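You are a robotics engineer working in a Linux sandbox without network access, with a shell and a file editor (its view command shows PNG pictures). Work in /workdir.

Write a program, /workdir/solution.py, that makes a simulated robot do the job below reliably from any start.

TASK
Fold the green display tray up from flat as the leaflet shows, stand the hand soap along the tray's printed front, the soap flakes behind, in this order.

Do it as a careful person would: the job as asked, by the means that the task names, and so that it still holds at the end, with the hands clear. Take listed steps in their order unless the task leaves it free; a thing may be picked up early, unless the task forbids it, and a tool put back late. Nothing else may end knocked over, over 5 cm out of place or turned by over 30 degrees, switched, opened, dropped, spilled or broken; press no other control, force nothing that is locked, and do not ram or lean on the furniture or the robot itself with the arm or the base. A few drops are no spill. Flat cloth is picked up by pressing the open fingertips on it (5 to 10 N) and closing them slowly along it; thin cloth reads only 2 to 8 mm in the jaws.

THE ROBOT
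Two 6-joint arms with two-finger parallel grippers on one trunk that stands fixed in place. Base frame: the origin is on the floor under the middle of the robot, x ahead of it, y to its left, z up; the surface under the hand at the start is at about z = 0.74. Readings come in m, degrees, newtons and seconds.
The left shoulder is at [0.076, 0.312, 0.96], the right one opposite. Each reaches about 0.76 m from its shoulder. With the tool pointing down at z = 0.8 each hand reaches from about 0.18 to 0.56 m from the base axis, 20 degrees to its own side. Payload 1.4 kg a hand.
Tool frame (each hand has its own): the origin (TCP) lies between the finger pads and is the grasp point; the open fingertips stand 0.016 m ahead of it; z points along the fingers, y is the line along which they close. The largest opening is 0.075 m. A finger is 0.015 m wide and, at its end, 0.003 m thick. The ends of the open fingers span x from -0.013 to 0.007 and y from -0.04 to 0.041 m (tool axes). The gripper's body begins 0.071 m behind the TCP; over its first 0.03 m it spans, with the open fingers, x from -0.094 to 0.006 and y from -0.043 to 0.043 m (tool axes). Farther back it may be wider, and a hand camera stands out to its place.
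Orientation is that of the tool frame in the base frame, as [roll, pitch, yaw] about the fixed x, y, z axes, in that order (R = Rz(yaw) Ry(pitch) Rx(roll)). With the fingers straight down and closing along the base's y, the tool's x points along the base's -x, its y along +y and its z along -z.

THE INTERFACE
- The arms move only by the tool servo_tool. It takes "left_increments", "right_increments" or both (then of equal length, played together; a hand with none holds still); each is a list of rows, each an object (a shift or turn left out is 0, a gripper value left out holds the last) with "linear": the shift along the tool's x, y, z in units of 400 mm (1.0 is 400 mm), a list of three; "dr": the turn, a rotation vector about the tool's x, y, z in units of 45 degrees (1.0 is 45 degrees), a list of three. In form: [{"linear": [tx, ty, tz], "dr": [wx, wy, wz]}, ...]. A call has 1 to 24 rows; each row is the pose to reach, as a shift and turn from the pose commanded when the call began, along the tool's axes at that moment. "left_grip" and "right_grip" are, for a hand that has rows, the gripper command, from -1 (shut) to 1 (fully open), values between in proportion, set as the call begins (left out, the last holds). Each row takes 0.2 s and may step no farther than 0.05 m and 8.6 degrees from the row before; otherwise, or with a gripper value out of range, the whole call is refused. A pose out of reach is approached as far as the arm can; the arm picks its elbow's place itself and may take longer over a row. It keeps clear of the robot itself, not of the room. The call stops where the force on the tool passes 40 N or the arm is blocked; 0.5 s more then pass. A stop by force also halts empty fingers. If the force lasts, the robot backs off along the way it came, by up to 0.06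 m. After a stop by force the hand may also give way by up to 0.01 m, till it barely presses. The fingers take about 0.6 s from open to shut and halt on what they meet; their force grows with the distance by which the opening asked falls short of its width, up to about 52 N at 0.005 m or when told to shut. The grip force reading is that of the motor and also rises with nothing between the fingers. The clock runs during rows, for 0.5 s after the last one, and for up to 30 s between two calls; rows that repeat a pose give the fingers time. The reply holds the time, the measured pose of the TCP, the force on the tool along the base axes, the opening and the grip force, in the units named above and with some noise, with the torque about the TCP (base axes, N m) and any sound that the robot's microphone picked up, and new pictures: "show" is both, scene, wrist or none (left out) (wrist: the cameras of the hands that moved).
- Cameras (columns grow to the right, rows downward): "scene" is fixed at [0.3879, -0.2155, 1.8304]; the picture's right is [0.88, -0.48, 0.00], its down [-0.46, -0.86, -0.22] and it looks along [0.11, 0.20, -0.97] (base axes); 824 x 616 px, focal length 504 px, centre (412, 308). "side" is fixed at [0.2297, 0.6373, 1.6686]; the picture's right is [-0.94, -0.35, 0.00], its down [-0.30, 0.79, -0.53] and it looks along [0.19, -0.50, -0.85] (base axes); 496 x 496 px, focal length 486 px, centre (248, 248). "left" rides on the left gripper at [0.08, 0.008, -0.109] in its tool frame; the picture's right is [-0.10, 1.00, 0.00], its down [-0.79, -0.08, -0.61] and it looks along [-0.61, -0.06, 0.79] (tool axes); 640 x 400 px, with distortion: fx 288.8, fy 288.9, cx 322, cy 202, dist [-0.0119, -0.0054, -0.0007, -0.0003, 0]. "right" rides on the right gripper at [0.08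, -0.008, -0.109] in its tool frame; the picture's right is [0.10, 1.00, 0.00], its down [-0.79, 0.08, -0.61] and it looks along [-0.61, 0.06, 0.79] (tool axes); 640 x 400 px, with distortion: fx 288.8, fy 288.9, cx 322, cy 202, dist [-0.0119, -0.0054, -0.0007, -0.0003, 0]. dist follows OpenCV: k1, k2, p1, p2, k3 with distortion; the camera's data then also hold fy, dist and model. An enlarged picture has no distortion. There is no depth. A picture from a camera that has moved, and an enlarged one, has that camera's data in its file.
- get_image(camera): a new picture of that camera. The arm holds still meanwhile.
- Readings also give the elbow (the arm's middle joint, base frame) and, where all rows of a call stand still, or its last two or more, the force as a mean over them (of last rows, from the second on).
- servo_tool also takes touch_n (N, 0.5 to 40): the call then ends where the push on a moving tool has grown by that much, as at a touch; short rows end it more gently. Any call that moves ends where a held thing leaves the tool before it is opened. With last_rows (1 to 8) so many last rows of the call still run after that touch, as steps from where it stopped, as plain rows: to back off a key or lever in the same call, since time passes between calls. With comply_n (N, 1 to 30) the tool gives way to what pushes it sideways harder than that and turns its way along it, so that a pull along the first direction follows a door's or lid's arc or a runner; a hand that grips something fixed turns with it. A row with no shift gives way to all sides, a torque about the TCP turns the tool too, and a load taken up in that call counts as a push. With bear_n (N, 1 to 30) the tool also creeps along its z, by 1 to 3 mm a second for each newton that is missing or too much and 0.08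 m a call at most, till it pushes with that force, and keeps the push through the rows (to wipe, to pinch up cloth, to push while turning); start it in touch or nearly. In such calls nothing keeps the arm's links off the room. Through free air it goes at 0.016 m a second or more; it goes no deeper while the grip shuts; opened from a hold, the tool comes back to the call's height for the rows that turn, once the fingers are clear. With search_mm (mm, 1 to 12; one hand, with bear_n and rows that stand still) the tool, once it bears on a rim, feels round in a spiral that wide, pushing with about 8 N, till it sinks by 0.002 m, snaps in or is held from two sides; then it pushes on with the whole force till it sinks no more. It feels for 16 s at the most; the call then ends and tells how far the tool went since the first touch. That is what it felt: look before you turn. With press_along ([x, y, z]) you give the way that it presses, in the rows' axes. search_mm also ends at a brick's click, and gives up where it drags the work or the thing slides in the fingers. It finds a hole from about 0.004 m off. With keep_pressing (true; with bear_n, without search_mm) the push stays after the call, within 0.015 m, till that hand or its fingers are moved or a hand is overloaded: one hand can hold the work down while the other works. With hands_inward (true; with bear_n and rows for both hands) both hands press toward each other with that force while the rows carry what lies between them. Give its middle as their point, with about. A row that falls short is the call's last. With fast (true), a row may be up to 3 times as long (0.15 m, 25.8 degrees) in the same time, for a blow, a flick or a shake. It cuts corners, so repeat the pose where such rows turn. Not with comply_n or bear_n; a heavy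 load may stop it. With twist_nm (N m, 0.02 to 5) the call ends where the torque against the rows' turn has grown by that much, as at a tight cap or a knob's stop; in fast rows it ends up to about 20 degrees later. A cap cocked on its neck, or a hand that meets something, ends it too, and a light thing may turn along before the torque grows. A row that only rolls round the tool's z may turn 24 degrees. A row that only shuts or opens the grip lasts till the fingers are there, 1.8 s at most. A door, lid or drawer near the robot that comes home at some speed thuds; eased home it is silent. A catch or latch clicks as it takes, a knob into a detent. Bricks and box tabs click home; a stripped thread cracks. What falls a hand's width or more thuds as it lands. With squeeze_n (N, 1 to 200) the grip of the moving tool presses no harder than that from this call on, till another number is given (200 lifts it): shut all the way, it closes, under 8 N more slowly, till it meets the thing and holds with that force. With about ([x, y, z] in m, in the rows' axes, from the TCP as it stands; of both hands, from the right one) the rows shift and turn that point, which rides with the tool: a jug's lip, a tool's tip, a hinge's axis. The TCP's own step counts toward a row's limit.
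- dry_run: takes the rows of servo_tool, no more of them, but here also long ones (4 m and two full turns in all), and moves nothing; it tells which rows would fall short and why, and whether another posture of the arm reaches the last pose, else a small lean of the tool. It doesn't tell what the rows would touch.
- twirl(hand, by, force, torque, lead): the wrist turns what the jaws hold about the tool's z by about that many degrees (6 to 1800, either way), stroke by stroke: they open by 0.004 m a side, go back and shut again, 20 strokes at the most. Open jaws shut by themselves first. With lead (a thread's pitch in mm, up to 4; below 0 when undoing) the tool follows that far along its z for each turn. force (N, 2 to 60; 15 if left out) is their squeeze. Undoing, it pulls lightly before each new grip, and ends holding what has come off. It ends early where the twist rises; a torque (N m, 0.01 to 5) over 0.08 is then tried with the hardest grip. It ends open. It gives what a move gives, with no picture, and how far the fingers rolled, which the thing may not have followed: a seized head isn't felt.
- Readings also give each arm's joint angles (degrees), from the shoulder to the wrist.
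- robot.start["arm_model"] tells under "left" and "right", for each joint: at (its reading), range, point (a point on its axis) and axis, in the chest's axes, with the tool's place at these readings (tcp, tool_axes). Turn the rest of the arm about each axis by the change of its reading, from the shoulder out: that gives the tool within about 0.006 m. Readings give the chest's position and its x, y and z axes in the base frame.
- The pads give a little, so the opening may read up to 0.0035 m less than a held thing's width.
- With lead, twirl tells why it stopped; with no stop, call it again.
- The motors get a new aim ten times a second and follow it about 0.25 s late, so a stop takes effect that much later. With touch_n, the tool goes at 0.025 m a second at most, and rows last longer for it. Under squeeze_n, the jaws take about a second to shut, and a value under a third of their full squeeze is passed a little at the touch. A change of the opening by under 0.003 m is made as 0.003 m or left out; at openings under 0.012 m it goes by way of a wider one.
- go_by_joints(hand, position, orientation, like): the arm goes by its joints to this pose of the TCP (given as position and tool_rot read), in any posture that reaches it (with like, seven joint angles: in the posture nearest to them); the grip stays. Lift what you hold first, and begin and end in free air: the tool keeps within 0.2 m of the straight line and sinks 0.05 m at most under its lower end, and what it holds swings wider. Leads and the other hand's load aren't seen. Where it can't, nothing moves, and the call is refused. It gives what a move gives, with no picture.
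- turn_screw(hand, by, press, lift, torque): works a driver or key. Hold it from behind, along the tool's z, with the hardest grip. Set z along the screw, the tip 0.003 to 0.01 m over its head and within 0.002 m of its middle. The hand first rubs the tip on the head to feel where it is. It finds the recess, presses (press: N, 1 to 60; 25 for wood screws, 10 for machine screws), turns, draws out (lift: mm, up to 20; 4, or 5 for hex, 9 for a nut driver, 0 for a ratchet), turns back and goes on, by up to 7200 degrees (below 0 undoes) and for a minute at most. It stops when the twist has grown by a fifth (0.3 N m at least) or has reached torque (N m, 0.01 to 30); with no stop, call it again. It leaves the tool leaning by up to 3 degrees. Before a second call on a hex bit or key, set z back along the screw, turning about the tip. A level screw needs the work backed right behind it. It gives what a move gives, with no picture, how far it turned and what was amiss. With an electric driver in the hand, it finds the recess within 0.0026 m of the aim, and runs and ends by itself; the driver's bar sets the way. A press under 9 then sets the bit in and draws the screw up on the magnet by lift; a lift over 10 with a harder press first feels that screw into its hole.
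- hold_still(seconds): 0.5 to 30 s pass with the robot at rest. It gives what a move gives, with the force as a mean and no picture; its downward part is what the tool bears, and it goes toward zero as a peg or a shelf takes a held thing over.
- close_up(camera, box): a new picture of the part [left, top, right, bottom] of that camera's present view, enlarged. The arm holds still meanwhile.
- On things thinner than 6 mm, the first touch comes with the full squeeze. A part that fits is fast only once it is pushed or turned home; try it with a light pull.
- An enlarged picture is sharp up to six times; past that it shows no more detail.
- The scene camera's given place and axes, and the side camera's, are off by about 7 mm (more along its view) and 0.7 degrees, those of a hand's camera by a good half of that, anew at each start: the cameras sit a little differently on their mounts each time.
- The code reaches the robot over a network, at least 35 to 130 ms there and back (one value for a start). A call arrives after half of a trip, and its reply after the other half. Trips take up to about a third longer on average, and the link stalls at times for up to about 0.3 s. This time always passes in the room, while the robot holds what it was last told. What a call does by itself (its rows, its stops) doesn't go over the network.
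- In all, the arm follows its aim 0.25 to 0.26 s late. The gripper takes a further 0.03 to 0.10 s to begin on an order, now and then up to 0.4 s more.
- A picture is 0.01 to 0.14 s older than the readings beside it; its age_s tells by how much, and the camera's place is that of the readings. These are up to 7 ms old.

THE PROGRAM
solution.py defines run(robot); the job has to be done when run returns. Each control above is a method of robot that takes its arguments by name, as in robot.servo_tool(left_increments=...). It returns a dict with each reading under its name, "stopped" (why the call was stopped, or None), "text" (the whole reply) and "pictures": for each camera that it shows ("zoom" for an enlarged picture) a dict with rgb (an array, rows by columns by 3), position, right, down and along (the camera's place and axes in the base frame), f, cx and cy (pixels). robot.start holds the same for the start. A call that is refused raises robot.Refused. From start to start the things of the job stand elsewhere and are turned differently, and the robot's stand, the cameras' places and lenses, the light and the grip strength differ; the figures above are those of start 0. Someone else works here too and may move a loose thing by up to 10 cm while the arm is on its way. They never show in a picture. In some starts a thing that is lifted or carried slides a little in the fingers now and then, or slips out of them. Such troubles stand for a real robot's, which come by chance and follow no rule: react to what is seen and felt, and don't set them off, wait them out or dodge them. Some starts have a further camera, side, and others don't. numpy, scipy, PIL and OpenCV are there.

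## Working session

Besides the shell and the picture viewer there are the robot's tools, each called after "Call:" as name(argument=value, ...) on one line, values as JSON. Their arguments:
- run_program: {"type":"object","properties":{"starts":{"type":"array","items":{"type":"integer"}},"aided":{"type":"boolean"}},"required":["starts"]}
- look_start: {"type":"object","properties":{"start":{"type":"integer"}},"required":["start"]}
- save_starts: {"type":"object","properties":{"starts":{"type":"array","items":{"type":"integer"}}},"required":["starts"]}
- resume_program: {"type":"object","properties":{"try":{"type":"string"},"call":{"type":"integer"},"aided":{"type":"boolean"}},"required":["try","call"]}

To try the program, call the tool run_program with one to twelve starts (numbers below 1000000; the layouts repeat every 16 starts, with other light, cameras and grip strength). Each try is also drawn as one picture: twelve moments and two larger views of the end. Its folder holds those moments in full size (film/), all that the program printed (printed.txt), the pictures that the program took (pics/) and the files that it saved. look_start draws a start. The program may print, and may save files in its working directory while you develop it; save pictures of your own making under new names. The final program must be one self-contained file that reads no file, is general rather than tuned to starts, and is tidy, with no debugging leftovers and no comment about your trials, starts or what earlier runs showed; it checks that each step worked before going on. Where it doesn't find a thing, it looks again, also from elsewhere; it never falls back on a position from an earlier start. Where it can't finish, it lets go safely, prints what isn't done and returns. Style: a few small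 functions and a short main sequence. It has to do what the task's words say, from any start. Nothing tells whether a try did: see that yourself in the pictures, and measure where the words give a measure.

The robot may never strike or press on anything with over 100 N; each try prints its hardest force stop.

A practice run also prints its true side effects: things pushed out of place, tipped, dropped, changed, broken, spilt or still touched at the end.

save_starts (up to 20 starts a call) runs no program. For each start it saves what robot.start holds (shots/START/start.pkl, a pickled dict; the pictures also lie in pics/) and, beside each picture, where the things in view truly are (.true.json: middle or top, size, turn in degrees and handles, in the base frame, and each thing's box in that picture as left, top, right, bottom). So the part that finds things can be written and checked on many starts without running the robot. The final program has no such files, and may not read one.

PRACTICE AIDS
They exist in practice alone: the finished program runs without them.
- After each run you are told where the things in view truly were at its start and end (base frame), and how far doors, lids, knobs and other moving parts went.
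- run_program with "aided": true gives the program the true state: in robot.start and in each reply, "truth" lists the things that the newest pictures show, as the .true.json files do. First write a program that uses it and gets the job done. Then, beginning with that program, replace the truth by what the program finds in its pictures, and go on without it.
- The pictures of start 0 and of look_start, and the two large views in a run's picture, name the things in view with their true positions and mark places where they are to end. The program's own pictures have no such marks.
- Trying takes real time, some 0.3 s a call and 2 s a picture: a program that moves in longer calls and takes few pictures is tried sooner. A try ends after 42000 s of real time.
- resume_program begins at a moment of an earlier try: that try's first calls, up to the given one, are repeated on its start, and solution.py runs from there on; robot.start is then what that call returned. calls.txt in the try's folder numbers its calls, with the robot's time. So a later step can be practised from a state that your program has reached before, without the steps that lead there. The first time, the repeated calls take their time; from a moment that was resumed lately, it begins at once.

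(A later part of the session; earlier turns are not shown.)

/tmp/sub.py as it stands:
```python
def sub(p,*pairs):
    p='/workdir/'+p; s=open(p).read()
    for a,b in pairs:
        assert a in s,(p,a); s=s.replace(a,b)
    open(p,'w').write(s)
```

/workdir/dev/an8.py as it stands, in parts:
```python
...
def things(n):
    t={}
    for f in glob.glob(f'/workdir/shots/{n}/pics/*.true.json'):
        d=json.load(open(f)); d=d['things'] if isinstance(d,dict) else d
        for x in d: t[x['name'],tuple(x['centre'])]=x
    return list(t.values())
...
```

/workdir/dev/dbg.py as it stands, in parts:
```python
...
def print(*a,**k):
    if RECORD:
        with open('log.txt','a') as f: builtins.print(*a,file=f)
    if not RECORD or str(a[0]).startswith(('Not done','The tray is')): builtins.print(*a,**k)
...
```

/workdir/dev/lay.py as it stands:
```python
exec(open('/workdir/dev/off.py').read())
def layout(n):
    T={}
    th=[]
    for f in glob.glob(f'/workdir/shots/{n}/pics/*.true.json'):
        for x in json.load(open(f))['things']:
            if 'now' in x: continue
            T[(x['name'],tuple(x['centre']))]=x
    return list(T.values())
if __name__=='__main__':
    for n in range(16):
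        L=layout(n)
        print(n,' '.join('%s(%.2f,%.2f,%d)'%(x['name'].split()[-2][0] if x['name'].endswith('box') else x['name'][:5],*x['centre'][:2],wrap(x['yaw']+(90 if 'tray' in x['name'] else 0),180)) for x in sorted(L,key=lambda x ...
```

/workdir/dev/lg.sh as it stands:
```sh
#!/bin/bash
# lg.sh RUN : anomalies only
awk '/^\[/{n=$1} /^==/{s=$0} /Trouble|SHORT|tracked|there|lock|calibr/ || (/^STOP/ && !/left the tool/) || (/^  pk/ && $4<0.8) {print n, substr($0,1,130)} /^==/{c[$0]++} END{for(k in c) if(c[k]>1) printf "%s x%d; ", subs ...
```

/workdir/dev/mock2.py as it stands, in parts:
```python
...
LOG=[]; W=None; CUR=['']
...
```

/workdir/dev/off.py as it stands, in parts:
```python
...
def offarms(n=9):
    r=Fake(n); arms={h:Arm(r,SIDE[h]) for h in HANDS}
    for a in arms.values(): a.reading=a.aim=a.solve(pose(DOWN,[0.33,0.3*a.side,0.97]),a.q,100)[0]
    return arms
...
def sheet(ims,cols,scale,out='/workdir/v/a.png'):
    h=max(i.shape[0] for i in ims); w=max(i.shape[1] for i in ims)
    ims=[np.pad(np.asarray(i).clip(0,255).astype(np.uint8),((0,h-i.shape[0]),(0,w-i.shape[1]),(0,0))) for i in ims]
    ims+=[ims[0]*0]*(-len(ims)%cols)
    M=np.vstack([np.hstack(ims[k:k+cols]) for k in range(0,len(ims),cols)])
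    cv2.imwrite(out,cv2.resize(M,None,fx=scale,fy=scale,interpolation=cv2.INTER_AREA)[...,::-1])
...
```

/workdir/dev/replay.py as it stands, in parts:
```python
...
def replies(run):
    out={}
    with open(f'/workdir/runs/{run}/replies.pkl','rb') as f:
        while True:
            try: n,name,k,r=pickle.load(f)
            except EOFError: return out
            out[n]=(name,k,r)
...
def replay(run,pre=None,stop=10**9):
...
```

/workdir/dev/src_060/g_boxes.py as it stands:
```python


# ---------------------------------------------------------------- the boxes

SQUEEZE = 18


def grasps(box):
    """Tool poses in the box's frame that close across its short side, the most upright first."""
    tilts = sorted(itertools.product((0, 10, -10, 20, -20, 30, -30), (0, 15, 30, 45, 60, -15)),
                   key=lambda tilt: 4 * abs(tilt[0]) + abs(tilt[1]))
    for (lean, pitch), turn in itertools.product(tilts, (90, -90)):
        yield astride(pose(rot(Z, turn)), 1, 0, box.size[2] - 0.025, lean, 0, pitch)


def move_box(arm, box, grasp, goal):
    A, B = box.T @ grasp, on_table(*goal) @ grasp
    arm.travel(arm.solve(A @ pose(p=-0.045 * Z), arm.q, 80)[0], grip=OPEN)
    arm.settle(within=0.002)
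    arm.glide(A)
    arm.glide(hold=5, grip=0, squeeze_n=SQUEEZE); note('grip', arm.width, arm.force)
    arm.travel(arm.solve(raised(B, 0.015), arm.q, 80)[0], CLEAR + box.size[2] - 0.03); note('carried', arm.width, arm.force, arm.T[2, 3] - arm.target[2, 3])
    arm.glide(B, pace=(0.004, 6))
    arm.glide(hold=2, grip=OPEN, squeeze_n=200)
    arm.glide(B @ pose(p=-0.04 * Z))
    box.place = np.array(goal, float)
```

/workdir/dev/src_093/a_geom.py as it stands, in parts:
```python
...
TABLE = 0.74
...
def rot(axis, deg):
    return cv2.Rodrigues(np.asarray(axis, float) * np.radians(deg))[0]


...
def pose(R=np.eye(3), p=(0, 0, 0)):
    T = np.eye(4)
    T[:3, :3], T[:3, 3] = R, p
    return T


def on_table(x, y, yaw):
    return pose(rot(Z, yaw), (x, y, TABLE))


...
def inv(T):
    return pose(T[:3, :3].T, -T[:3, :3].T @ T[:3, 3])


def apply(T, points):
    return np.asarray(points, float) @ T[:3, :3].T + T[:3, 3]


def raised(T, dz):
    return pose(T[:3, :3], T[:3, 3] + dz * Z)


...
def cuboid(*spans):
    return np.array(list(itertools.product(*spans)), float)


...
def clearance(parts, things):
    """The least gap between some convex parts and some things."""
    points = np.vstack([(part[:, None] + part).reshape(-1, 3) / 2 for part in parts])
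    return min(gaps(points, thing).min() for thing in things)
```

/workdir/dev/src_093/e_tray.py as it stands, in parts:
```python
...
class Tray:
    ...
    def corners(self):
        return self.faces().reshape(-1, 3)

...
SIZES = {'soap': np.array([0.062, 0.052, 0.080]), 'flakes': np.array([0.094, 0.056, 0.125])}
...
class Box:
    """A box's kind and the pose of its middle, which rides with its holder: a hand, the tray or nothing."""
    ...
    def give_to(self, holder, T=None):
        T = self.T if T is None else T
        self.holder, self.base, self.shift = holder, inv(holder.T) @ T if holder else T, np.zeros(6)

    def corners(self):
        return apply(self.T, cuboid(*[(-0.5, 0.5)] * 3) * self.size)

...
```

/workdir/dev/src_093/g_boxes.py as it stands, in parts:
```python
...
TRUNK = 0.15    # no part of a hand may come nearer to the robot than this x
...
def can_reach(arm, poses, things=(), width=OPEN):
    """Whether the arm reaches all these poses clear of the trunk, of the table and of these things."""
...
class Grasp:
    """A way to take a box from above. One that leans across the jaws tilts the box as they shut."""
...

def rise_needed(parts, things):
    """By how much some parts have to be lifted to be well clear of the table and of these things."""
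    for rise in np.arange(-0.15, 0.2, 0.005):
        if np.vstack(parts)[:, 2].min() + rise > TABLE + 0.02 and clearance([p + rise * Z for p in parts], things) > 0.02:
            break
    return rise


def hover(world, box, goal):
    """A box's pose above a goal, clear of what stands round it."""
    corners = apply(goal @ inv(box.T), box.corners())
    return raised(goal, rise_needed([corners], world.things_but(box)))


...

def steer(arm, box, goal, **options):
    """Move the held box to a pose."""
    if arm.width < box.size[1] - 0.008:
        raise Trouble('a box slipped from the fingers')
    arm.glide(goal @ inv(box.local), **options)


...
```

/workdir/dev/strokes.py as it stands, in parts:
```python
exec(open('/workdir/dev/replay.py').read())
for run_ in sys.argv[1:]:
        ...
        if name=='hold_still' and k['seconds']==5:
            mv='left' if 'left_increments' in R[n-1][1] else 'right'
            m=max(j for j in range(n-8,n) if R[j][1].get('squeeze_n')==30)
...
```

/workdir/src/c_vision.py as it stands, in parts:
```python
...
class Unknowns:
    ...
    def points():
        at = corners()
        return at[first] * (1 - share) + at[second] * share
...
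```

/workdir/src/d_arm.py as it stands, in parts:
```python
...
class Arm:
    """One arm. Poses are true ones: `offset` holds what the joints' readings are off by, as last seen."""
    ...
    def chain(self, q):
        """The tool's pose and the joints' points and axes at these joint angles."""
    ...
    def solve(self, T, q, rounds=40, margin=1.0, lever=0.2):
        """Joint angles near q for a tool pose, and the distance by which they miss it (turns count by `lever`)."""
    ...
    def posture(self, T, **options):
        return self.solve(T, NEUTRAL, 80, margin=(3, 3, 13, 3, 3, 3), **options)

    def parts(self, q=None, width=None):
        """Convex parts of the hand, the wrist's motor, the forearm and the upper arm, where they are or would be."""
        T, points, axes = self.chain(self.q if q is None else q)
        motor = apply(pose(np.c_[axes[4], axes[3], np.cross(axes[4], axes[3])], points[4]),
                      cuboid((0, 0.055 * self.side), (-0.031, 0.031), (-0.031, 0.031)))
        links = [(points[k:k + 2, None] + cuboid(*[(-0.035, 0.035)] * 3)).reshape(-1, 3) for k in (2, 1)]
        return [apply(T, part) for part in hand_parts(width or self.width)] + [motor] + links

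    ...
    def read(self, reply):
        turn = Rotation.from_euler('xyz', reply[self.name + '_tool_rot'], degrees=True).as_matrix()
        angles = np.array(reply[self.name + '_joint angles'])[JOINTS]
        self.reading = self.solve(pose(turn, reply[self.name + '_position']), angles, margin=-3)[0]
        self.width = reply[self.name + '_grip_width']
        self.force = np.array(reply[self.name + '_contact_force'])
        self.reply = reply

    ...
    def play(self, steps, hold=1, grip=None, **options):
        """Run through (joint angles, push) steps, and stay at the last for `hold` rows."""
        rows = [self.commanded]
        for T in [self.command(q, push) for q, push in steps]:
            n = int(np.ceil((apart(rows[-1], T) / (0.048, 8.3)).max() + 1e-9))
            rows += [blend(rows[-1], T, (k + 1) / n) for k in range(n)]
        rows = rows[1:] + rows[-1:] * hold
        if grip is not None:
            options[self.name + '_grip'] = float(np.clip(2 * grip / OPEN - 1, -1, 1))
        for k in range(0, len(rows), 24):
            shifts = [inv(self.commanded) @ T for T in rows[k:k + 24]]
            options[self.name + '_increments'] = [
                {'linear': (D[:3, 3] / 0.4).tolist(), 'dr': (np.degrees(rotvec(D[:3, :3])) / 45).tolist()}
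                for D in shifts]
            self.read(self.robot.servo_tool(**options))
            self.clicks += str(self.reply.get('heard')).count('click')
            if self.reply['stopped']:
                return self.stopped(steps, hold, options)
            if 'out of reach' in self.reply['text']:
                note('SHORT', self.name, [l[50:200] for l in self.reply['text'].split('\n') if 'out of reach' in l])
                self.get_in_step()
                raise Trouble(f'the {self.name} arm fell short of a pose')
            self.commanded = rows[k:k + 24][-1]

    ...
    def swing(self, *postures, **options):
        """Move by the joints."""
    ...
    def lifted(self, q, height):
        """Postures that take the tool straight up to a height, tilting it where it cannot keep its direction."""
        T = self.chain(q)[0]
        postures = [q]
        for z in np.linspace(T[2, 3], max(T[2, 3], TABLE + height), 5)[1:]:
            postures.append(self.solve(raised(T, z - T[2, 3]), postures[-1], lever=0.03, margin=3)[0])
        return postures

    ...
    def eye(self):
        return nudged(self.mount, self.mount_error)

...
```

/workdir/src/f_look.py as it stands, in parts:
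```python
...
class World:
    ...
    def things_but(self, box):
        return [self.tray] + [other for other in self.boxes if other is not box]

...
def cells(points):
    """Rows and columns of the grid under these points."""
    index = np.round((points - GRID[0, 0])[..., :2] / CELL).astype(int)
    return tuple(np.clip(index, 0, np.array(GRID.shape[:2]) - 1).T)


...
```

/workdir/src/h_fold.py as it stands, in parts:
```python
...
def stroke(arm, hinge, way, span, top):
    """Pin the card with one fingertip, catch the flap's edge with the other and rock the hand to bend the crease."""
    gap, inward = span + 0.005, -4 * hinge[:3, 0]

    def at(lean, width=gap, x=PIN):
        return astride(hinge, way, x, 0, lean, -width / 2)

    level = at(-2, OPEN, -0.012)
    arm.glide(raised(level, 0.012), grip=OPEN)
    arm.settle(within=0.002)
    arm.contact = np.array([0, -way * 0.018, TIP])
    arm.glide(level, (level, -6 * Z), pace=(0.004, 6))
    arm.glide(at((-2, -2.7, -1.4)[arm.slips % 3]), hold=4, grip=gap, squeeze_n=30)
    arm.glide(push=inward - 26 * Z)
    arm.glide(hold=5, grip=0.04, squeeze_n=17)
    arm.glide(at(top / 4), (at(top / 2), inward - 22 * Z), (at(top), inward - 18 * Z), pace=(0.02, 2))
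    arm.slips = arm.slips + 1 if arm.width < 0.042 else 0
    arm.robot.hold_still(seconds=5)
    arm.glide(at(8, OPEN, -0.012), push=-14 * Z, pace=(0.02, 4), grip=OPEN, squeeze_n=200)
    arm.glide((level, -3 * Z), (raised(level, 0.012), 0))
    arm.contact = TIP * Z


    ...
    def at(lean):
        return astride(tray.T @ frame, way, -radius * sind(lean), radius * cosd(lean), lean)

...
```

```bash
cd /workdir && rm -rf runs/*/pics; dev/lg.sh 098_start54; cat dev/off.py | head -60; ls runs/097_start64/c0*.png | head -30 | tr '\n' ' '
```

```text
 STOP stopped in row 2 (left hand): the arm was blocked (arm near the other arm); the commanded pose is now the meas
 Trouble: stopped in row 2 (left hand): the arm was blocked (arm near the other arm); the commanded pose is now the measured one
 SHORT left ['rm can: row 1 (row 1: the arm would meet the other arm; short by 0.038 m and 3.0 degrees)']
 Trouble: the left arm fell short of a pose
[640]   lock 16 9.0 2
[640]   tracked [0.84 0.83 0.82]

import pickle,json,sys,time,glob,os
for f in sorted(glob.glob('/workdir/src/*.py')): exec(open(f).read())
exec(open('/workdir/dev/dbg.py').read())
RECORD=False
class Fake:
    def __init__(s,n): s.start=pickle.load(open(f'/workdir/shots/{n}/start.pkl','rb'))
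def offarms(n=9):
    r=Fake(n); arms={h:Arm(r,SIDE[h]) for h in HANDS}
    for a in arms.values(): a.reading=a.aim=a.solve(pose(DOWN,[0.33,0.3*a.side,0.97]),a.q,100)[0]
    return arms
def load(path):
    d=json.load(open(path[:-4]+'.json')); d['rgb']=cv2.imread(path)[:,:,::-1]; return Picture(d)
def data(n):
    D=pickle.load(open(sorted(glob.glob(f'/workdir/runs/*_start{n}/data.pkl'))[-1],'rb'))
    class R: start=D['start']
    return D,{h:Arm(R,SIDE[h]) for h in HANDS}
def sheet(ims,cols,scale,out='/workdir/v/a.png'):
    h=max(i.shape[0] for i in ims); w=max(i.shape[1] for i in ims)
    ims=[np.pad(np.asarray(i).clip(0,255).astype(np.uint8),((0,h-i.shape[0]),(0,w-i.shape[1]),(0,0))) for i in ims]
    ims+=[ims[0]*0]*(-len(ims)%cols)
    M=np.vstack([np.hstack(ims[k:k+cols]) for k in range(0,len(ims),cols)])
    cv2.imwrite(out,cv2.resize(M,None,fx=scale,fy=scale,interpolation=cv2.INTER_AREA)[...,::-1])
STARTS=(1,3,5,6,7,10,12,13)
def pic_of(v,arms,block=True):
    if v['cam'] not in arms: return Picture(v['pic'])
    a=arms[v['cam']]; a.reading,a.width=v['reading'],v['width']; p=a.picture(v['pic']); p.arm=a; p.v=v
    if block:
        p=p.without(a.parts()[:3])
    return p
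def draw(p,v,things,reach=3):
    im=np.array(v['pic']['rgb']).copy(); im[p.blocked>0]//=2
    for t in things:
        pts,n=t.outline(p)
        if not len(n): continue
        px=p.pixels(pts()); f,iv=find_steps(p,t.kind,px,n,reach)
        for q,e in zip(px[iv],f[iv]): cv2.circle(im,(int(round(q[0])),int(round(q[1]))),1,(255,255,0) if abs(e)<1.5 else (255,0,0),-1)
    return im
def scatter(series,xl,yl,size=(700,600),grid=(0.05,0.05)):
    im=np.full((size[1],size[0],3),255,np.uint8)
    fx=lambda x:((np.asarray(x)-xl[0])/(xl[1]-xl[0])*size[0]).astype(int); fy=lambda y:((yl[1]-np.asarray(y))/(yl[1]-yl[0])*size[1]).astype(int)
    for x in np.arange(np.ceil(xl[0]/grid[0])*grid[0],xl[1],grid[0]): cv2.line(im,(int(fx(x)),0),(int(fx(x)),size[1]),(210,210,210)); cv2.putText(im,'%.3g'%round(x,6),(int(fx(x)),size[1]-4),0,0.4,(0,0,0))
    for y in np.arange(np.ceil(yl[0]/grid[1])*grid[1],yl[1],grid[1]): cv2.line(im,(0,int(fy(y))),(size[0],int(fy(y))),(210,210,210)); cv2.putText(im,'%.3g'%round(y,6),(0,int(fy(y))),0,0.4,(0,0,0))
    for x,y,c in series:
        u,v=fx(x),fy(y); ok=(u>=0)&(u<size[0])&(v>=0)&(v<size[1]); im[v[ok],u[ok]]=c
    return im
runs/097_start64/c007.png runs/097_start64/c010.png runs/097_start64/c012.png runs/097_start64/c014.png runs/097_start64/c017.png runs/097_start64/c019.png runs/097_start64/c021.png runs/097_start64/c023.png runs/097_start64/c025.png runs/097_start64/c027.png runs/097_start64/c029.png runs/097_start64/c031.png runs/097_start64/c033.png runs/097_start64/c035.png runs/097_start64/c037.png runs/097_start64/c040.png runs/097_start64/c041.png runs/097_start64/c042.png runs/097_start64/c046.png runs/097_start64/c055.png runs/097_start64/c061.png runs/097_start64/c069.png runs/097_start64/c076.png runs/097_start64/c084.png runs/097_start64/c091.png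 runs/097_start64/c099.png 
```

```bash
cd /workdir && python3 - <<'E'
exec(open('/workdir/dev/off.py').read())
ims=[cv2.imread(f'runs/097_start64/c{n:03d}.png')[...,::-1] for n in (10,12,17,19,46,61)]
sheet(ims,2,0.9)
E
```

```text
(no output)
```

View /workdir/v/a.png

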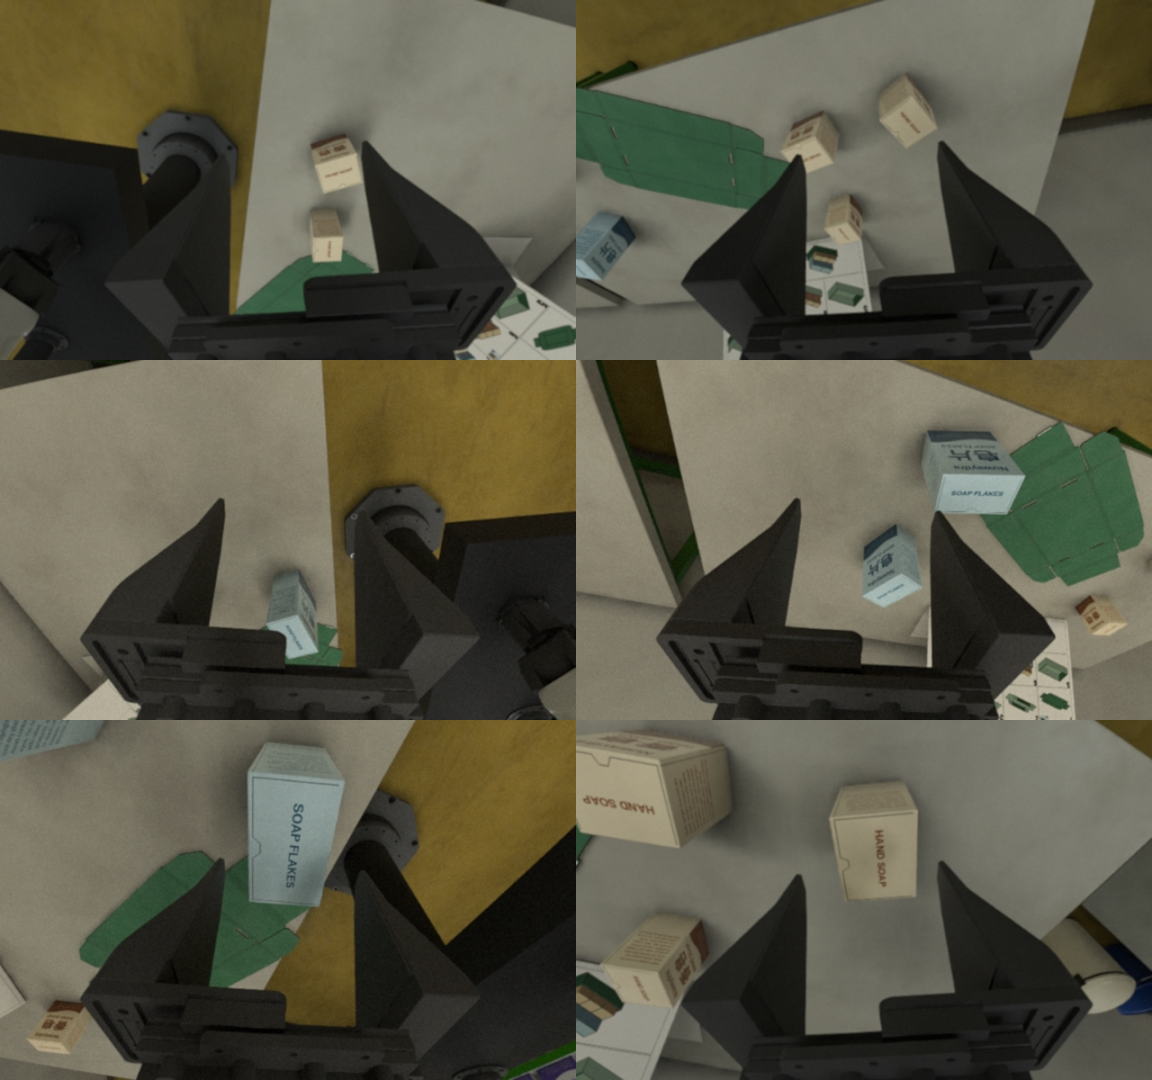

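```bash
cd /workdir && cat > /tmp/a.py <<'E'
exec(open('/workdir/dev/off.py').read())
arm=offarms()['left']
for kind,order in (('soap',[2,0,1]),('soap',[2,1,0]),('flakes',[2,1,0])):
  size=SIZES[kind][order]
  for xy in ((0.43,0.45),(0.33,0.55),(0.5,0.3),(0.55,0.5)):
    out=np.array(xy)-arm.points[0,:2]; az=np.degrees(np.arctan2(out[1],out[0])); print(kind,size,xy,'reach %.2f'%np.linalg.norm(out))
    box=Box(kind,np.eye(4)); box.size=size
    for turn,pitch in ((-90,45),(-90,55),(-90,35),(90,-40),(90,-30)):
        g=Grasp(box,turn,pitch,0); pick=put=''
        for yaw in range(0,360,30):
            box.give_to(None,raised(on_table(*xy,az+yaw),size[2]/2))
            pick+='#' if can_reach(arm,[g.at(),g.at(0.05)]) else '.'
            goal=raised(on_table(*xy,az+yaw),size[0]/2)@pose(rot(Y,-90))
            put+='#' if can_reach(arm,[goal@g.hold,raised(goal,0.02)@g.hold]) else '.'
        print('   ',turn,pitch,pick,put)
E
python3 /tmp/a.py
```

```text
soap [0.08  0.062 0.052] (0.43, 0.45) reach 0.40
    -90 45 ...#######.. ..##.....##.
    -90 55 ............ ..##.....##.
    -90 35 ...#######.. ............
    90 -40 ...##...##.. ####.....###
    90 -30 ...##...##.. ............
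soap [0.08  0.062 0.052] (0.33, 0.55) reach 0.37
    -90 45 ...#..####.. ..##........
    -90 55 ............ ..###...##..
    -90 35 ...#######.. ............
    90 -40 ........##.. ###.........
    90 -30 ..##....###. ............
soap [0.08  0.062 0.052] (0.5, 0.3) reach 0.44
    -90 45 ...#######.. ..##.....##.
    -90 55 ............ ..##.....##.
    -90 35 ...#######.. ............
    90 -40 ...##...##.. ####.....###
    90 -30 ...##...##.. ............
soap [0.08  0.062 0.052] (0.55, 0.5) reach 0.53
    -90 45 ....#####... ..#.......#.
    -90 55 ............ ..#.......#.
    -90 35 ....#####... ............
    90 -40 ....#...#... ###.......##
    90 -30 ....#...#... ............
soap [0.08  0.052 0.062] (0.43, 0.45) reach 0.40
    -90 45 ...#######.. ..##.....##.
    -90 55 ............ ..##.....##.
    -90 35 ...#######.. ............
    90 -40 ...##...##.. ####.....###
    90 -30 ...##...##.. ............
soap [0.08  0.052 0.062] (0.33, 0.55) reach 0.37
    -90 45 ...#..####.. ..##........
    -90 55 ............ ..###...##..
    -90 35 ...#######.. ............
    90 -40 ........##.. ###.........
    90 -30 ..##....###. ............
soap [0.08  0.052 0.062] (0.5, 0.3) reach 0.44
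    -90 45 ...#######.. ..##.....##.
    -90 55 ............ ..##.....##.
    -90 35 ...#######.. ............
    90 -40 ...##...##.. ####.....###
    90 -30 ...##...##.. ............
soap [0.08  0.052 0.062] (0.55, 0.5) reach 0.53
    -90 45 ....#####... ..#.......#.
    -90 55 ............ ..#.......#.
    -90 35 ....#####... ............
    90 -40 ....#...#... ###.......##
    90 -30 ....#...#... ............
flakes [0.125 0.056 0.094] (0.43, 0.45) reach 0.40
    -90 45 ...#######.. ..##.....##.
    -90 55 ....#####... ..##.....##.
    -90 35 ...#######.. ..##.....##.
    90 -40 ...##...##.. ###.......##
    90 -30 ...##...##.. ###.......##
flakes [0.125 0.056 0.094] (0.33, 0.55) reach 0.37
    -90 45 ...#..####.. ..##........
    -90 55 ......###... ..##........
    -90 35 ...#######.. ..##........
    90 -40 ........##.. .##.........
    90 -30 ..##....###. .##.........
flakes [0.125 0.056 0.094] (0.5, 0.3) reach 0.44
    -90 45 ...#######.. ..##.....##.
    -90 55 ....#####... ..##.....##.
    -90 35 ...#######.. ..#.......#.
    90 -40 ...##...##.. ###.......##
    90 -30 ...##...##.. ###.......##
flakes [0.125 0.056 0.094] (0.55, 0.5) reach 0.53
    -90 45 ....#####... ..#.......#.
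    -90 55 ....#####... ..#.......#.
    -90 35 ....#####... ..#.......#.
    90 -40 ....#...#... ###.......##
    90 -30 ....#...#... ###.......##
```

```bash
cd /workdir && cat > /tmp/a.py <<'E'
exec(open('/workdir/dev/replay.py').read())
for run_ in sorted(os.listdir('runs')):
    if run_.startswith('098'): continue
    R=replies(run_); out=[]
    for n,(nm,k,r) in R.items():
        if nm=='servo_tool' and k.get('squeeze_n')==18 and n+1 in R:
            h='left' if 'left_increments' in k else 'right'; k2=R[n+1][1]
            if h+'_increments' not in k2: continue
            Rm=Rotation.from_euler('xyz',r[h+'_tool_rot'],degrees=True).as_matrix()
            d=np.array([x['linear'] for x in k2[h+'_increments']])*400@Rm.T
            out.append('%s%d'%('s' if r[h+'_position'][2]<.84 else 'F',d[:15,2].max()))
    print(run_,*out)
E
python3 /tmp/a.py
```

```text
096_start48 F46 s49 s126 F66 s71 s100 s72 s60 F186 F121
096_start50 s34 F44 s38 F49 s51 s66 s65 s42 F80 F63
096_start51 s114 F44 s122 s57 s61 s56 F66 s69 s101 s55 s52 F75 F64
096_start55 s111 F42 s44 s53 F64 s53 s53 s46 F69 F62
096_start57 s37 F50 s47 F146 s128 s51 s48 s67 F62 F69
096_start59 F42 s46 F54 s120 s61 s52 s53 s63 F92 F65
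096_start60 s46 F176 s125 s53 s132 s68 s43 F70 F63
096_start61 F44 s39 s47 s56 s64 s106 s71 s73 F59 F141
096_start62 s36 F50
096_start63 F50 s43 s128 F61 s77 s112 s68 s59 F163 F93
097_start52 s121 s35 F144 s47 F57 s50 s113 s45 s91 F61 F63
097_start54 F157 s105 s43 F48 s60
097_start62 s35 s42 F47 F59 s59 s81 s58 s2 s43 F60 F62
097_start64 F49 s51 s129 F60 s64 s74 s110 s73 s67 F181 F129
097_start65 F38 s34 s40 F44 s127 s48 s45 s57 F63 F69
097_start66 s35 F45 s39 F49 s50 s62 s53 s44 F61 F67
097_start68 s122 s36 F160 s125 F51 s53 s46 s65 F60 F92 F65
097_start69 F50 s134 s78 s112 s102 s68 F65 s150 F108
097_start70 F158 s112 s43 F46 s63 s48 s46 s46 F62 F63
097_start72 s36 F43 s115 s124 F55 s52 s47 s61 F90 F94 F78
097_start74 s38 F39 s119 s45 F64 s58 s47 s48 F56 F125
097_start78 s34 s43 F48 F55 s55 s130 s61 s44 F64 F67
```

```bash
cd /workdir && cat dev/mock2.py; python3 --version; ls dev
```

```text
exec(open('/workdir/dev/lay.py').read().split("if __name__")[0])
EDGES={0:(.33,.68,-.66),1:(.135,.72,-.67),2:(.17,.64,-.7),3:(.23,.6,-.78),4:(.24,.63,-.75),5:(.32,.73,-.63),6:(.21,.72,-.68),7:(.19,.63,-.75),8:(.23,.75,-.65),9:(.2,.75,-.62),10:(.18,.75,-.62),11:(.25,.75,-.65),12:(.18,.6,-.78),13:(.29,.64,-.7),14:(.22,.65,-.72),15:(.28,.65,-.72)}
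LOG=[]; W=None; CUR=['']
def play(self,steps,hold=1,grip=None,**o):
    if grip is not None: self.width=max(grip,0.002) if not (o.get('squeeze_n')==SQUEEZE) else GW[0]
    if o.get('squeeze_n')==25: self.width=0.008
    for q,p in steps:
        self.command(q,p); self.reading=self.aim
        P=self.parts(); loose=[b for b in W.boxes if b.holder is not self and not(b is GW[1])]
        if loose:
            c=clearance(P,loose)
            if c<0.012 and 'stand' not in CUR[0] or c<0.002: HITS.setdefault(CUR[0],[]).append(round(c,3))
        x=np.vstack(P[2:5]); x=x[np.abs(x[:,1])<0.47]
        if len(x) and x[:,0].min()<0.14: HITS.setdefault('trunk '+CUR[0],[]).append(round(x[:,0].min(),3))
Arm.play=play; GW=[0,None]
_take=take
def take(world,arm,grasp): GW[:]=grasp.width,grasp.box; LOG.append('%s%s(%d,%d,%d)'%(grasp.box.kind[0],arm.name[0].upper(),grasp.turn,grasp.pitch,grasp.lean)); _take(world,arm,grasp)
_turn=turn_box
def turn_box(world,box):
    GW[1]=box; ok=_turn(world,box)
    if ok:
        arm=world.arms[1 if box.T[1,3]>0 else -1]; way=np.sign(arm.T[1,3]-box.T[1,3]); LOG.append('TURN%d'%way)
        d=box.T[:3,0]*np.sign(box.T[1,0]); box.give_to(None,standing(box.kind,*(box.T[:2,3]+way*.09*d[:2]),yaw_of(box.T)-way*TURN)); world.boxes.append(box)
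    return ok
TURN=float(os.environ.get('TURN',40))
def peek(*a): pass
Arm.lag=property(lambda s:np.zeros(3))
def note(*a):
    if a[0]=='==': CUR[0]=a[1]
    if a[0]=='  aside': LOG.append('%s>%s'%(a[2].round(2),a[3].round(2)))
def survey(world):
    t=world.tray; CUR[0]='survey'
    for f,v in t.hoped.items(): t.angles[FLAPS.index(f)]=v
    t.hoped={}
    for arm in world.arms.values(): aim_camera(arm,t.T[:3,3],100,45,0.42)
    GW[1]=None
def find_front(world): world.tray.front=FRONT
JOB[1]=JOB[1][:2]+(find_front,)
class Rb(Fake):
    Refused=ZeroDivisionError
    def hold_still(s,**k): pass
attempt=_attempt
for n in map(int,sys.argv[1:]):
    t0=time.time(); L=layout(n); W=World(Rb(n)); HITS={}; LOG.clear()
    for a in W.arms.values(): a.reading=a.aim=ASIDE.copy()
    W.tray.place[:]=true_place(L); W.boxes=true_boxes(L); e,l,r=EDGES[n]
    x=[x for x in L if 'tray' in x['name']][0]; FRONT=-1 if abs(wrap(x['yaw']+90))<90 else 1
    W.edge=e; W.room=depth_in((GRID[...,0]>e)&(GRID[...,1]<l)&(GRID[...,1]>r)&~((GRID[...,0]>e+0.42)&(np.abs(GRID[...,1])<0.3)))
    work(W); s=next_step(W)
    print(n,'front',FRONT,'OK' if not s else 'FAIL '+s[0],'%ds'%(time.time()-t0),*LOG,{k:float(min(v)) for k,v in HITS.items()},flush=True)
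Python 3.13.15
an1.py
an10.py
an11.py
an12.py
an13.py
an14.py
an15.py
an2.py
an3.py
an4.py
an5.py
an6.py
an7.py
an8.py
an9.py
bx.py
cover.py
dbg.py
e1.py
e2.py
e3.py
e4.py
e5.py
e6.py
ends.sh
f_fold_old.py
fb.py
g_boxes_old.py
gap.py
geo.py
lay.py
lg.sh
lib0.py
lib1.py
lib2.py
mock.py
mock2.py
mock3.py
mock4.py
mock5.py
mont.py
near.py
off.py
pk.py
pk2.py
replay.py
rolls.py
rp.py
sim2.py
slips.py
src_056
src_060
src_078
src_088
src_093
st.py
stops.py
strokes.py
sub.py
sv.py
t1.py
t2.py
t3.py
tab.py
tab2.py
tips.py
top.py
top2.py
x1.py
x10.py
x11.py
x12.py
x13.py
x14.py
x15.py
x16.py
x17.py
x18.py
x19.py
x2.py
x20.py
x21.py
x22.py
x23.py
x24.py
x3.py
x30.py
x31.py
x32.py
x33.py
x34.py
x4.py
x5.py
x6.py
x7.py
x8.py
x9.py
```

```bash
cd /workdir && cp -r src dev/src_098 && cat > dev/mock6.py <<'E'
# mock of the whole plan that reports how high each box is carried and how near it comes to the others
_src=open('/workdir/dev/mock2.py').read(); _head,_tail=_src.split("for n in map(int,sys.argv[1:]):")
exec(_head)
def gjk(A,B):
    x=A.mean(0)-B.mean(0)
    for _ in range(100):
        s=A[(A@x).argmin()]-B[(B@x).argmax()]; d=x-s
        if d@x<1e-7: break
        x=x-np.clip(d@x/(d@d),0,1)*d
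    return np.linalg.norm(x)
_carry=carry; _play=Arm.play; TRACE=None; ALL=[]
def play2(self,steps,**o):
    if TRACE is not None:
        q0=self.aim+self.offset
        for q,p in steps:
            for s in (0.5,1):
                qq=q0+(q-q0)*s; b=GW[1]; C=apply(self.chain(qq)[0]@inv(self.T),b.corners()); O=[o_.corners() for o_ in W.things_but(b)]
                near=[c for c in O if np.linalg.norm(c.mean(0)-C.mean(0))<0.4]
                TRACE.append((C[:,2].min()-TABLE,min([gjk(P,c) for c in near for P in [C]+self.parts(qq)[:6]] or [1]) if s==1 else min([gjk(C,c) for c in near] or [1]),W.room[cells(C.mean(0))]))
            q0=q
    _play(self,steps,**o)
Arm.play=play2
def carry(world,arm,box,goal):
    global TRACE
    TRACE=[]; t=time.time(); _carry(world,arm,box,goal); A=np.array(TRACE); TRACE=None
    LOG.append('[h%d/%d c%d r%d]'%(1000*A[:30,0].max(),1000*A[:,0].max(),1000*A[8:,1].min(),1000*A[:,2].min())); ALL.append((A[:30,0].max(),A[:,0].mean(),A[8:,1].min(),A[:,2].min()))
def note(*a):
    if a[0]=='==': CUR[0]=a[1]
exec("for n in map(int,sys.argv[1:]):"+_tail)
A=np.array(ALL); print('carries',len(A),'high early',(A[:,0]>0.07).mean().round(2),'mean h',A[:,1].mean().round(3),'least gaps',np.sort(A[:,2])[:6].round(3),'least room',np.sort(A[:,3])[:4].round(3))
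E
(timeout 550 python3 dev/mock6.py 0 1 2 3 4 5 6 7 > /tmp/m0.txt 2>&1 &) ; timeout 550 python3 dev/mock6.py 8 9 10 11 12 13 14 15 > /tmp/m1.txt 2>&1; sleep 15; cat /tmp/m0.txt /tmp/m1.txt | grep -v 'Trouble' | sed -E 's/[sf][LR]\([^)]*\) //g' | cut -c1-330
```

```text
0 front -1 OK 10s [h24/25 c28 r85] [h24/24 c88 r125] [h104/104 c23 r59] [h24/24 c36 r115] [h29/29 c112 r70] [h79/79 c22 r54] [h79/103 c22 r54] [h76/103 c23 r54] [h148/148 c22 r89] [h100/147 c23 r109] {}
1 front -1 OK 11s [h25/25 c39 r94] [h25/25 c81 r114] [h25/25 c32 r179] [h24/25 c89 r111] [h104/104 c24 r78] [h74/77 c21 r64] [h35/103 c22 r119] [h75/103 c23 r79] [h72/102 c23 r29] [h25/25 c107 r99] [h95/147 c20 r114] {'trunk raise the long walls': 0.139}
2 front -1 OK 10s [h24/25 c58 r89] [h24/25 c69 r134] [h24/25 c50 r119] [h24/25 c41 r179] [h24/24 c31 r32] [h75/77 c21 r54] [h77/102 c22 r119] [h71/102 c23 r89] [h72/102 c23 r54] [h106/147 c23 r119] {}
3 front 1 OK 12s [h103/103 c23 r79] [h24/24 c90 r109] [h104/104 c23 r85] [h24/25 c33 r109] [h26/26 c38 r168] [h95/95 c20 r85] [h74/102 c22 r79] [h24/25 c114 r109] [h78/102 c23 r179] [h102/108 c22 r125] [h104/147 c23 r109] {}
4 front -1 OK 13s [h104/104 c22 r49] [h27/27 c21 r64] [h24/24 c23 r114] [h25/25 c37 r189] [h24/24 c32 r134] [h75/77 c21 r109] [h75/103 c22 r74] [h84/102 c23 r113] [h72/102 c23 r114] [h105/147 c23 r114] {}
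5 front -1 OK 17s [h24/25 c89 r99] [h103/104 c18 r114] [h25/27 c25 r116] [h79/79 c22 r54] [h77/102 c22 r54] [h78/103 c23 r54] [h72/102 c23 r99] TURN1 [h112/147 c22 r54] {}
6 front 1 OK 15s [h142/142 c20 r104] [h104/104 c23 r144] [h25/25 c31 r194] [h24/25 c42 r164] [h29/99 c20 r4] [h62/77 c24 r94] [h74/102 c22 r144] [h74/103 c23 r64] [h102/108 c22 r119] [h104/147 c23 r104] {'raise the long walls': 0.011}
7 front 1 OK 11s [h99/99 c18 r109] [h24/25 c38 r149] [h25/25 c54 r109] [h24/24 c32 r58] [h142/142 c16 r57] [h100/100 c21 r79] [h76/102 c22 r54] [h72/103 c23 r109] [h104/106 c23 r134] [h50/147 c23 r74] {}
carries 80 high early 0.59 mean h 0.043 least gaps [0.017 0.018 0.018 0.02  0.021 0.021] least room [0.005 0.03  0.033 0.05 ]
8 front 1 OK 10s [h26/26 c31 r94] [h24/25 c91 r104] [h104/104 c23 r114] [h104/104 c21 r64] [h24/25 c40 r140] [h62/77 c24 r114] [h74/102 c22 r104] [h73/102 c23 r64] [h102/108 c22 r125] [h104/147 c23 r94] {}
9 front -1 OK 12s [h24/25 c80 r104] [h24/25 c46 r89] [h25/25 c55 r179] [h118/149 c24 r74] [h103/103 c22 r74] [h75/77 c21 r109] [h75/103 c22 r104] [h78/103 c23 r79] [h147/147 c22 r74] [h76/102 c23 r149] [h104/147 c23 r89] {}
10 front 1 OK 10s [h24/25 c75 r79] [h24/25 c50 r89] [h103/104 c21 r149] [h103/104 c22 r70] [h25/25 c34 r9] [h98/98 c18 r79] [h74/102 c22 r104] [h73/102 c23 r70] [h102/108 c22 r79] [h104/147 c23 r89] {}
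11 front 1 OK 11s [h24/25 c43 r99] [h25/25 c100 r174] [h24/24 c32 r140] [h102/104 c22 r89] [h24/25 c31 r35] [h100/100 c21 r144] [h76/102 c22 r119] [h73/102 c23 r89] [h102/105 c22 r104] [h104/147 c23 r99] {}
12 front 1 OK 10s [h25/25 c63 r79] [h148/148 c21 r92] [h102/102 c22 r44] [h24/24 c32 r19] [h100/100 c20 r74] [h76/102 c22 r46] [h72/103 c23 r79] [h102/107 c22 r79] [h104/147 c23 r149] {'raise the long walls': 0.01}
13 front -1 OK 16s [h24/25 c163 r99] [h24/25 c48 r114] [h24/24 c31 r134] [h24/24 c33 r85] [h25/25 c37 r153] [h78/78 c22 r70] [h78/102 c22 r70] [h79/102 c23 r70] [h73/102 c23 r99] TURN-1 [h29/147 c23 r57] {}
14 front -1 OK 10s [h23/25 c44 r70] [h25/25 c54 r129] [h24/25 c66 r170] [h26/143 c18 r85] [h25/101 c20 r54] [h75/77 c21 r129] [h75/103 c22 r74] [h75/103 c23 r54] [h72/102 c23 r114] [h105/147 c23 r85] {}
15 front -1 OK 13s [h24/25 c50 r125] [h24/25 c49 r129] [h104/104 c22 r59] [h139/147 c21 r70] [h25/25 c72 r70] [h78/78 c22 r79] [h78/102 c22 r79] [h74/103 c23 r59] [h73/102 c23 r125] [h105/147 c23 r70] {}
carries 80 high early 0.62 mean h 0.044 least gaps [0.018 0.019 0.02  0.021 0.021 0.021] least room [0.01  0.02  0.035 0.045]
```

```bash
cd /workdir && python3 - <<'E'
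exec(open('/workdir/dev/sub.py').read())
s=open('src/g_boxes.py').read()
a=s.index("def rise_needed"); b=s.index("def hover")
s=s[:a]+'''def rise_needed(parts, things):
    """By how much some parts have to be lifted to be well clear of the table and of these things."""
    rise = TABLE + 0.02 - np.vstack(parts)[:, 2].min()
    while (gap := clearance([part + rise * Z for part in parts], things)) < 0.02:
        rise += max(0.02 - gap, 0.005)
    return rise


'''+s[b:]
a=s.index("def carry"); b=s.index("def steer")
s=s[:a]+'''def lowest_way(world, arm, box, postures):
    """The tool's least safe height at each posture, and the mean height from which the held box could then fall."""
    held, heights, falls = apply(box.local, cuboid(*[(-0.5, 0, 0.5)] * 3) * box.size), [], []
    for q in postures:
        tool, parts = arm.chain(q)[0], arm.parts(q)[:6]
        corners = apply(tool, held)
        rise = rise_needed(parts + [corners], world.things_but(box))
        astray = world.room[cells(corners.mean(0))] < 0.03 or np.vstack(parts)[:, 0].min() < TRUNK
        heights.append(tool[2, 3] - TABLE + rise)
        falls.append(corners[:, 2].min() + max(rise, 0) - (0 if astray else TABLE))
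    return [max(heights[max(k - 1, 0):k + 2]) for k in range(len(heights))], np.mean(falls)


def carry(world, arm, box, goal):
    """Take the held box to above a goal, rather round the things on the way than over them."""
    T = hover(world, box, goal) @ inv(box.local)
    start, end, ways = arm.aim + arm.offset, arm.posture(T, lever=0.05)[0], []
    middle, across = (start + end) / 2, rot(Z, np.degrees(np.arctan2(*(T - arm.T)[1::-1, 3]))) @ Y
    for detour in (0, 0.04, -0.04, 0.08, -0.08, 0.13, -0.13):
        bend = arm.solve(pose(p=detour * across) @ arm.chain(middle)[0], middle)[0] - middle
        postures = [np.clip(start + (end - start) * s + bend * (4 * s * (1 - s)) ** 0.7, *arm.limits.T)
                    for s in np.linspace(0, 1, 19)]
        heights, fall = lowest_way(world, arm, box, postures)
        ways.append((fall + abs(detour) / 20, postures, heights))
    _, postures, heights = min(ways, key=lambda way: way[0])
    arm.swing(*arm.lifted(start, heights[0])[1:], *[arm.lifted(q, h)[-1] for q, h in zip(postures, heights)], end)


'''+s[b:]
open('src/g_boxes.py','w').write(s)
E
(timeout 550 python3 dev/mock6.py 0 1 2 3 4 5 6 7 > /tmp/m0.txt 2>&1 &) ; timeout 550 python3 dev/mock6.py 8 9 10 11 12 13 14 15 > /tmp/m1.txt 2>&1; sleep 15; cat /tmp/m0.txt /tmp/m1.txt | grep -v 'Trouble' | sed -E 's/[sf][LR]\([^)]*\) //g' | cut -c1-330
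```

```text
0 front -1 OK 13s [h20/20 c25 r85] [h19/19 c88 r125] [h22/99 c22 r59] [h20/20 c36 r115] [h23/24 c112 r70] [h21/75 c20 r54] [h57/102 c20 r54] [h59/101 c22 r54] [h54/101 c21 r89] [h76/148 c23 r109] {}
1 front -1 OK 14s [h20/20 c36 r94] [h20/20 c81 r114] [h25/25 c32 r179] [h20/20 c89 r111] [h20/24 c47 r54] [h42/74 c20 r59] [h56/102 c22 r119] [h58/101 c22 r79] [h51/101 c21 r29] [h20/20 c107 r99] [h74/148 c20 r119] {'trunk raise the long walls': 0.139}
2 front -1 OK 12s [h20/20 c57 r89] [h20/20 c69 r134] [h20/20 c50 r119] [h20/20 c41 r179] [h20/20 c31 r32] [h40/77 c23 r54] [h56/102 c20 r119] [h54/101 c22 r89] [h51/101 c21 r54] [h76/148 c23 r119] {}
3 front 1 OK 15s [h20/20 c30 r79] [h20/20 c89 r109] [h20/22 c30 r85] [h20/20 c33 r109] [h21/21 c38 r168] [h40/78 c23 r85] [h55/102 c22 r79] [h20/20 c113 r109] [h79/101 c20 r179] [h35/106 c20 r54] [h79/148 c23 r109] {}
4 front -1 OK 13s [h101/101 c21 r49] [h23/24 c20 r64] [h19/19 c23 r114] [h20/20 c37 r189] [h20/20 c32 r134] [h37/74 c20 r109] [h55/102 c22 r74] [h69/101 c22 r114] [h50/101 c21 r114] [h74/148 c23 r114] {}
5 front -1 OK 14s [h20/20 c87 r99] [h25/25 c23 r114] [h22/22 c22 r116] [h21/78 c23 r54] [h59/102 c22 r54] [h59/101 c22 r54] [h52/101 c21 r99] TURN1 [h89/148 c22 r54] {}
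6 front 1 OK 13s [h20/21 c30 r89] [h20/23 c29 r79] [h20/20 c31 r194] [h20/20 c42 r164] [h22/106 c22 r29] [h40/75 c22 r94] [h54/102 c22 r144] [h57/101 c22 r64] [h55/105 c21 r119] [h79/148 c23 r104] {'raise the long walls': 0.011}
7 front 1 OK 13s [h20/21 c34 r99] [h20/20 c35 r149] [h20/20 c55 r109] [h20/20 c32 r59] [h25/26 c23 r39] [h40/78 c23 r109] [h58/102 c22 r53] [h54/101 c22 r109] [h56/107 c21 r134] [h80/148 c23 r74] {}
carries 80 high early 0.12 mean h 0.036 least gaps [0.02 0.02 0.02 0.02 0.02 0.02] least room [0.03  0.03  0.033 0.04 ]
8 front 1 OK 13s [h25/25 c31 r94] [h20/20 c90 r104] [h20/24 c35 r104] [h99/103 c19 r64] [h20/20 c40 r140] [h40/74 c21 r114] [h55/102 c22 r104] [h56/101 c22 r64] [h32/106 c21 r59] [h79/148 c23 r94] {}
9 front -1 OK 14s [h20/20 c79 r104] [h20/20 c44 r89] [h20/20 c54 r179] [h25/25 c23 r74] [h20/24 c31 r49] [h41/74 c20 r109] [h55/102 c22 r104] [h62/101 c22 r79] [h20/20 c32 r74] [h39/101 c21 r70] [h73/148 c23 r89] {}
10 front 1 OK 13s [h20/20 c74 r79] [h20/20 c49 r89] [h25/25 c24 r125] [h21/98 c23 r44] [h25/25 c27 r35] [h47/79 c20 r79] [h54/102 c22 r104] [h56/101 c22 r70] [h55/105 c21 r79] [h79/148 c23 r89] {}
11 front 1 OK 12s [h20/20 c41 r99] [h20/20 c98 r174] [h25/25 c32 r140] [h20/95 c20 r79] [h20/20 c32 r35] [h41/74 c20 r159] [h58/102 c22 r119] [h56/101 c22 r89] [h22/107 c21 r35] [h79/148 c23 r99] {}
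12 front 1 OK 12s [h20/20 c59 r79] [h25/25 c24 r91] [h21/21 c26 r44] [h20/20 c32 r39] [h41/74 c20 r79] [h58/102 c22 r45] [h54/101 c22 r79] [h54/105 c21 r79] [h79/148 c23 r149] {'raise the long walls': 0.01}
13 front -1 OK 16s [h20/20 c162 r99] [h20/20 c47 r114] [h20/20 c31 r134] [h20/20 c30 r85] [h20/21 c35 r153] [h46/76 c18 r70] [h56/102 c20 r70] [h63/101 c22 r70] [h53/101 c21 r99] TURN-1 [h41/148 c23 r57] {}
14 front -1 OK 11s [h20/20 c45 r70] [h20/20 c52 r129] [h20/20 c66 r170] [h25/149 c18 r85] [h21/105 c21 r54] [h41/77 c22 r129] [h55/102 c22 r74] [h59/101 c22 r54] [h52/101 c21 r114] [h73/148 c23 r85] {}
15 front -1 OK 14s [h20/20 c50 r125] [h20/20 c49 r129] [h20/104 c22 r54] [h20/145 c23 r49] [h21/21 c72 r70] [h46/76 c18 r79] [h56/102 c20 r79] [h57/101 c22 r59] [h52/101 c21 r125] [h73/148 c23 r70] {}
carries 80 high early 0.1 mean h 0.037 least gaps [0.019 0.019 0.019 0.02  0.02  0.02 ] least room [0.035 0.035 0.035 0.04 ]
```

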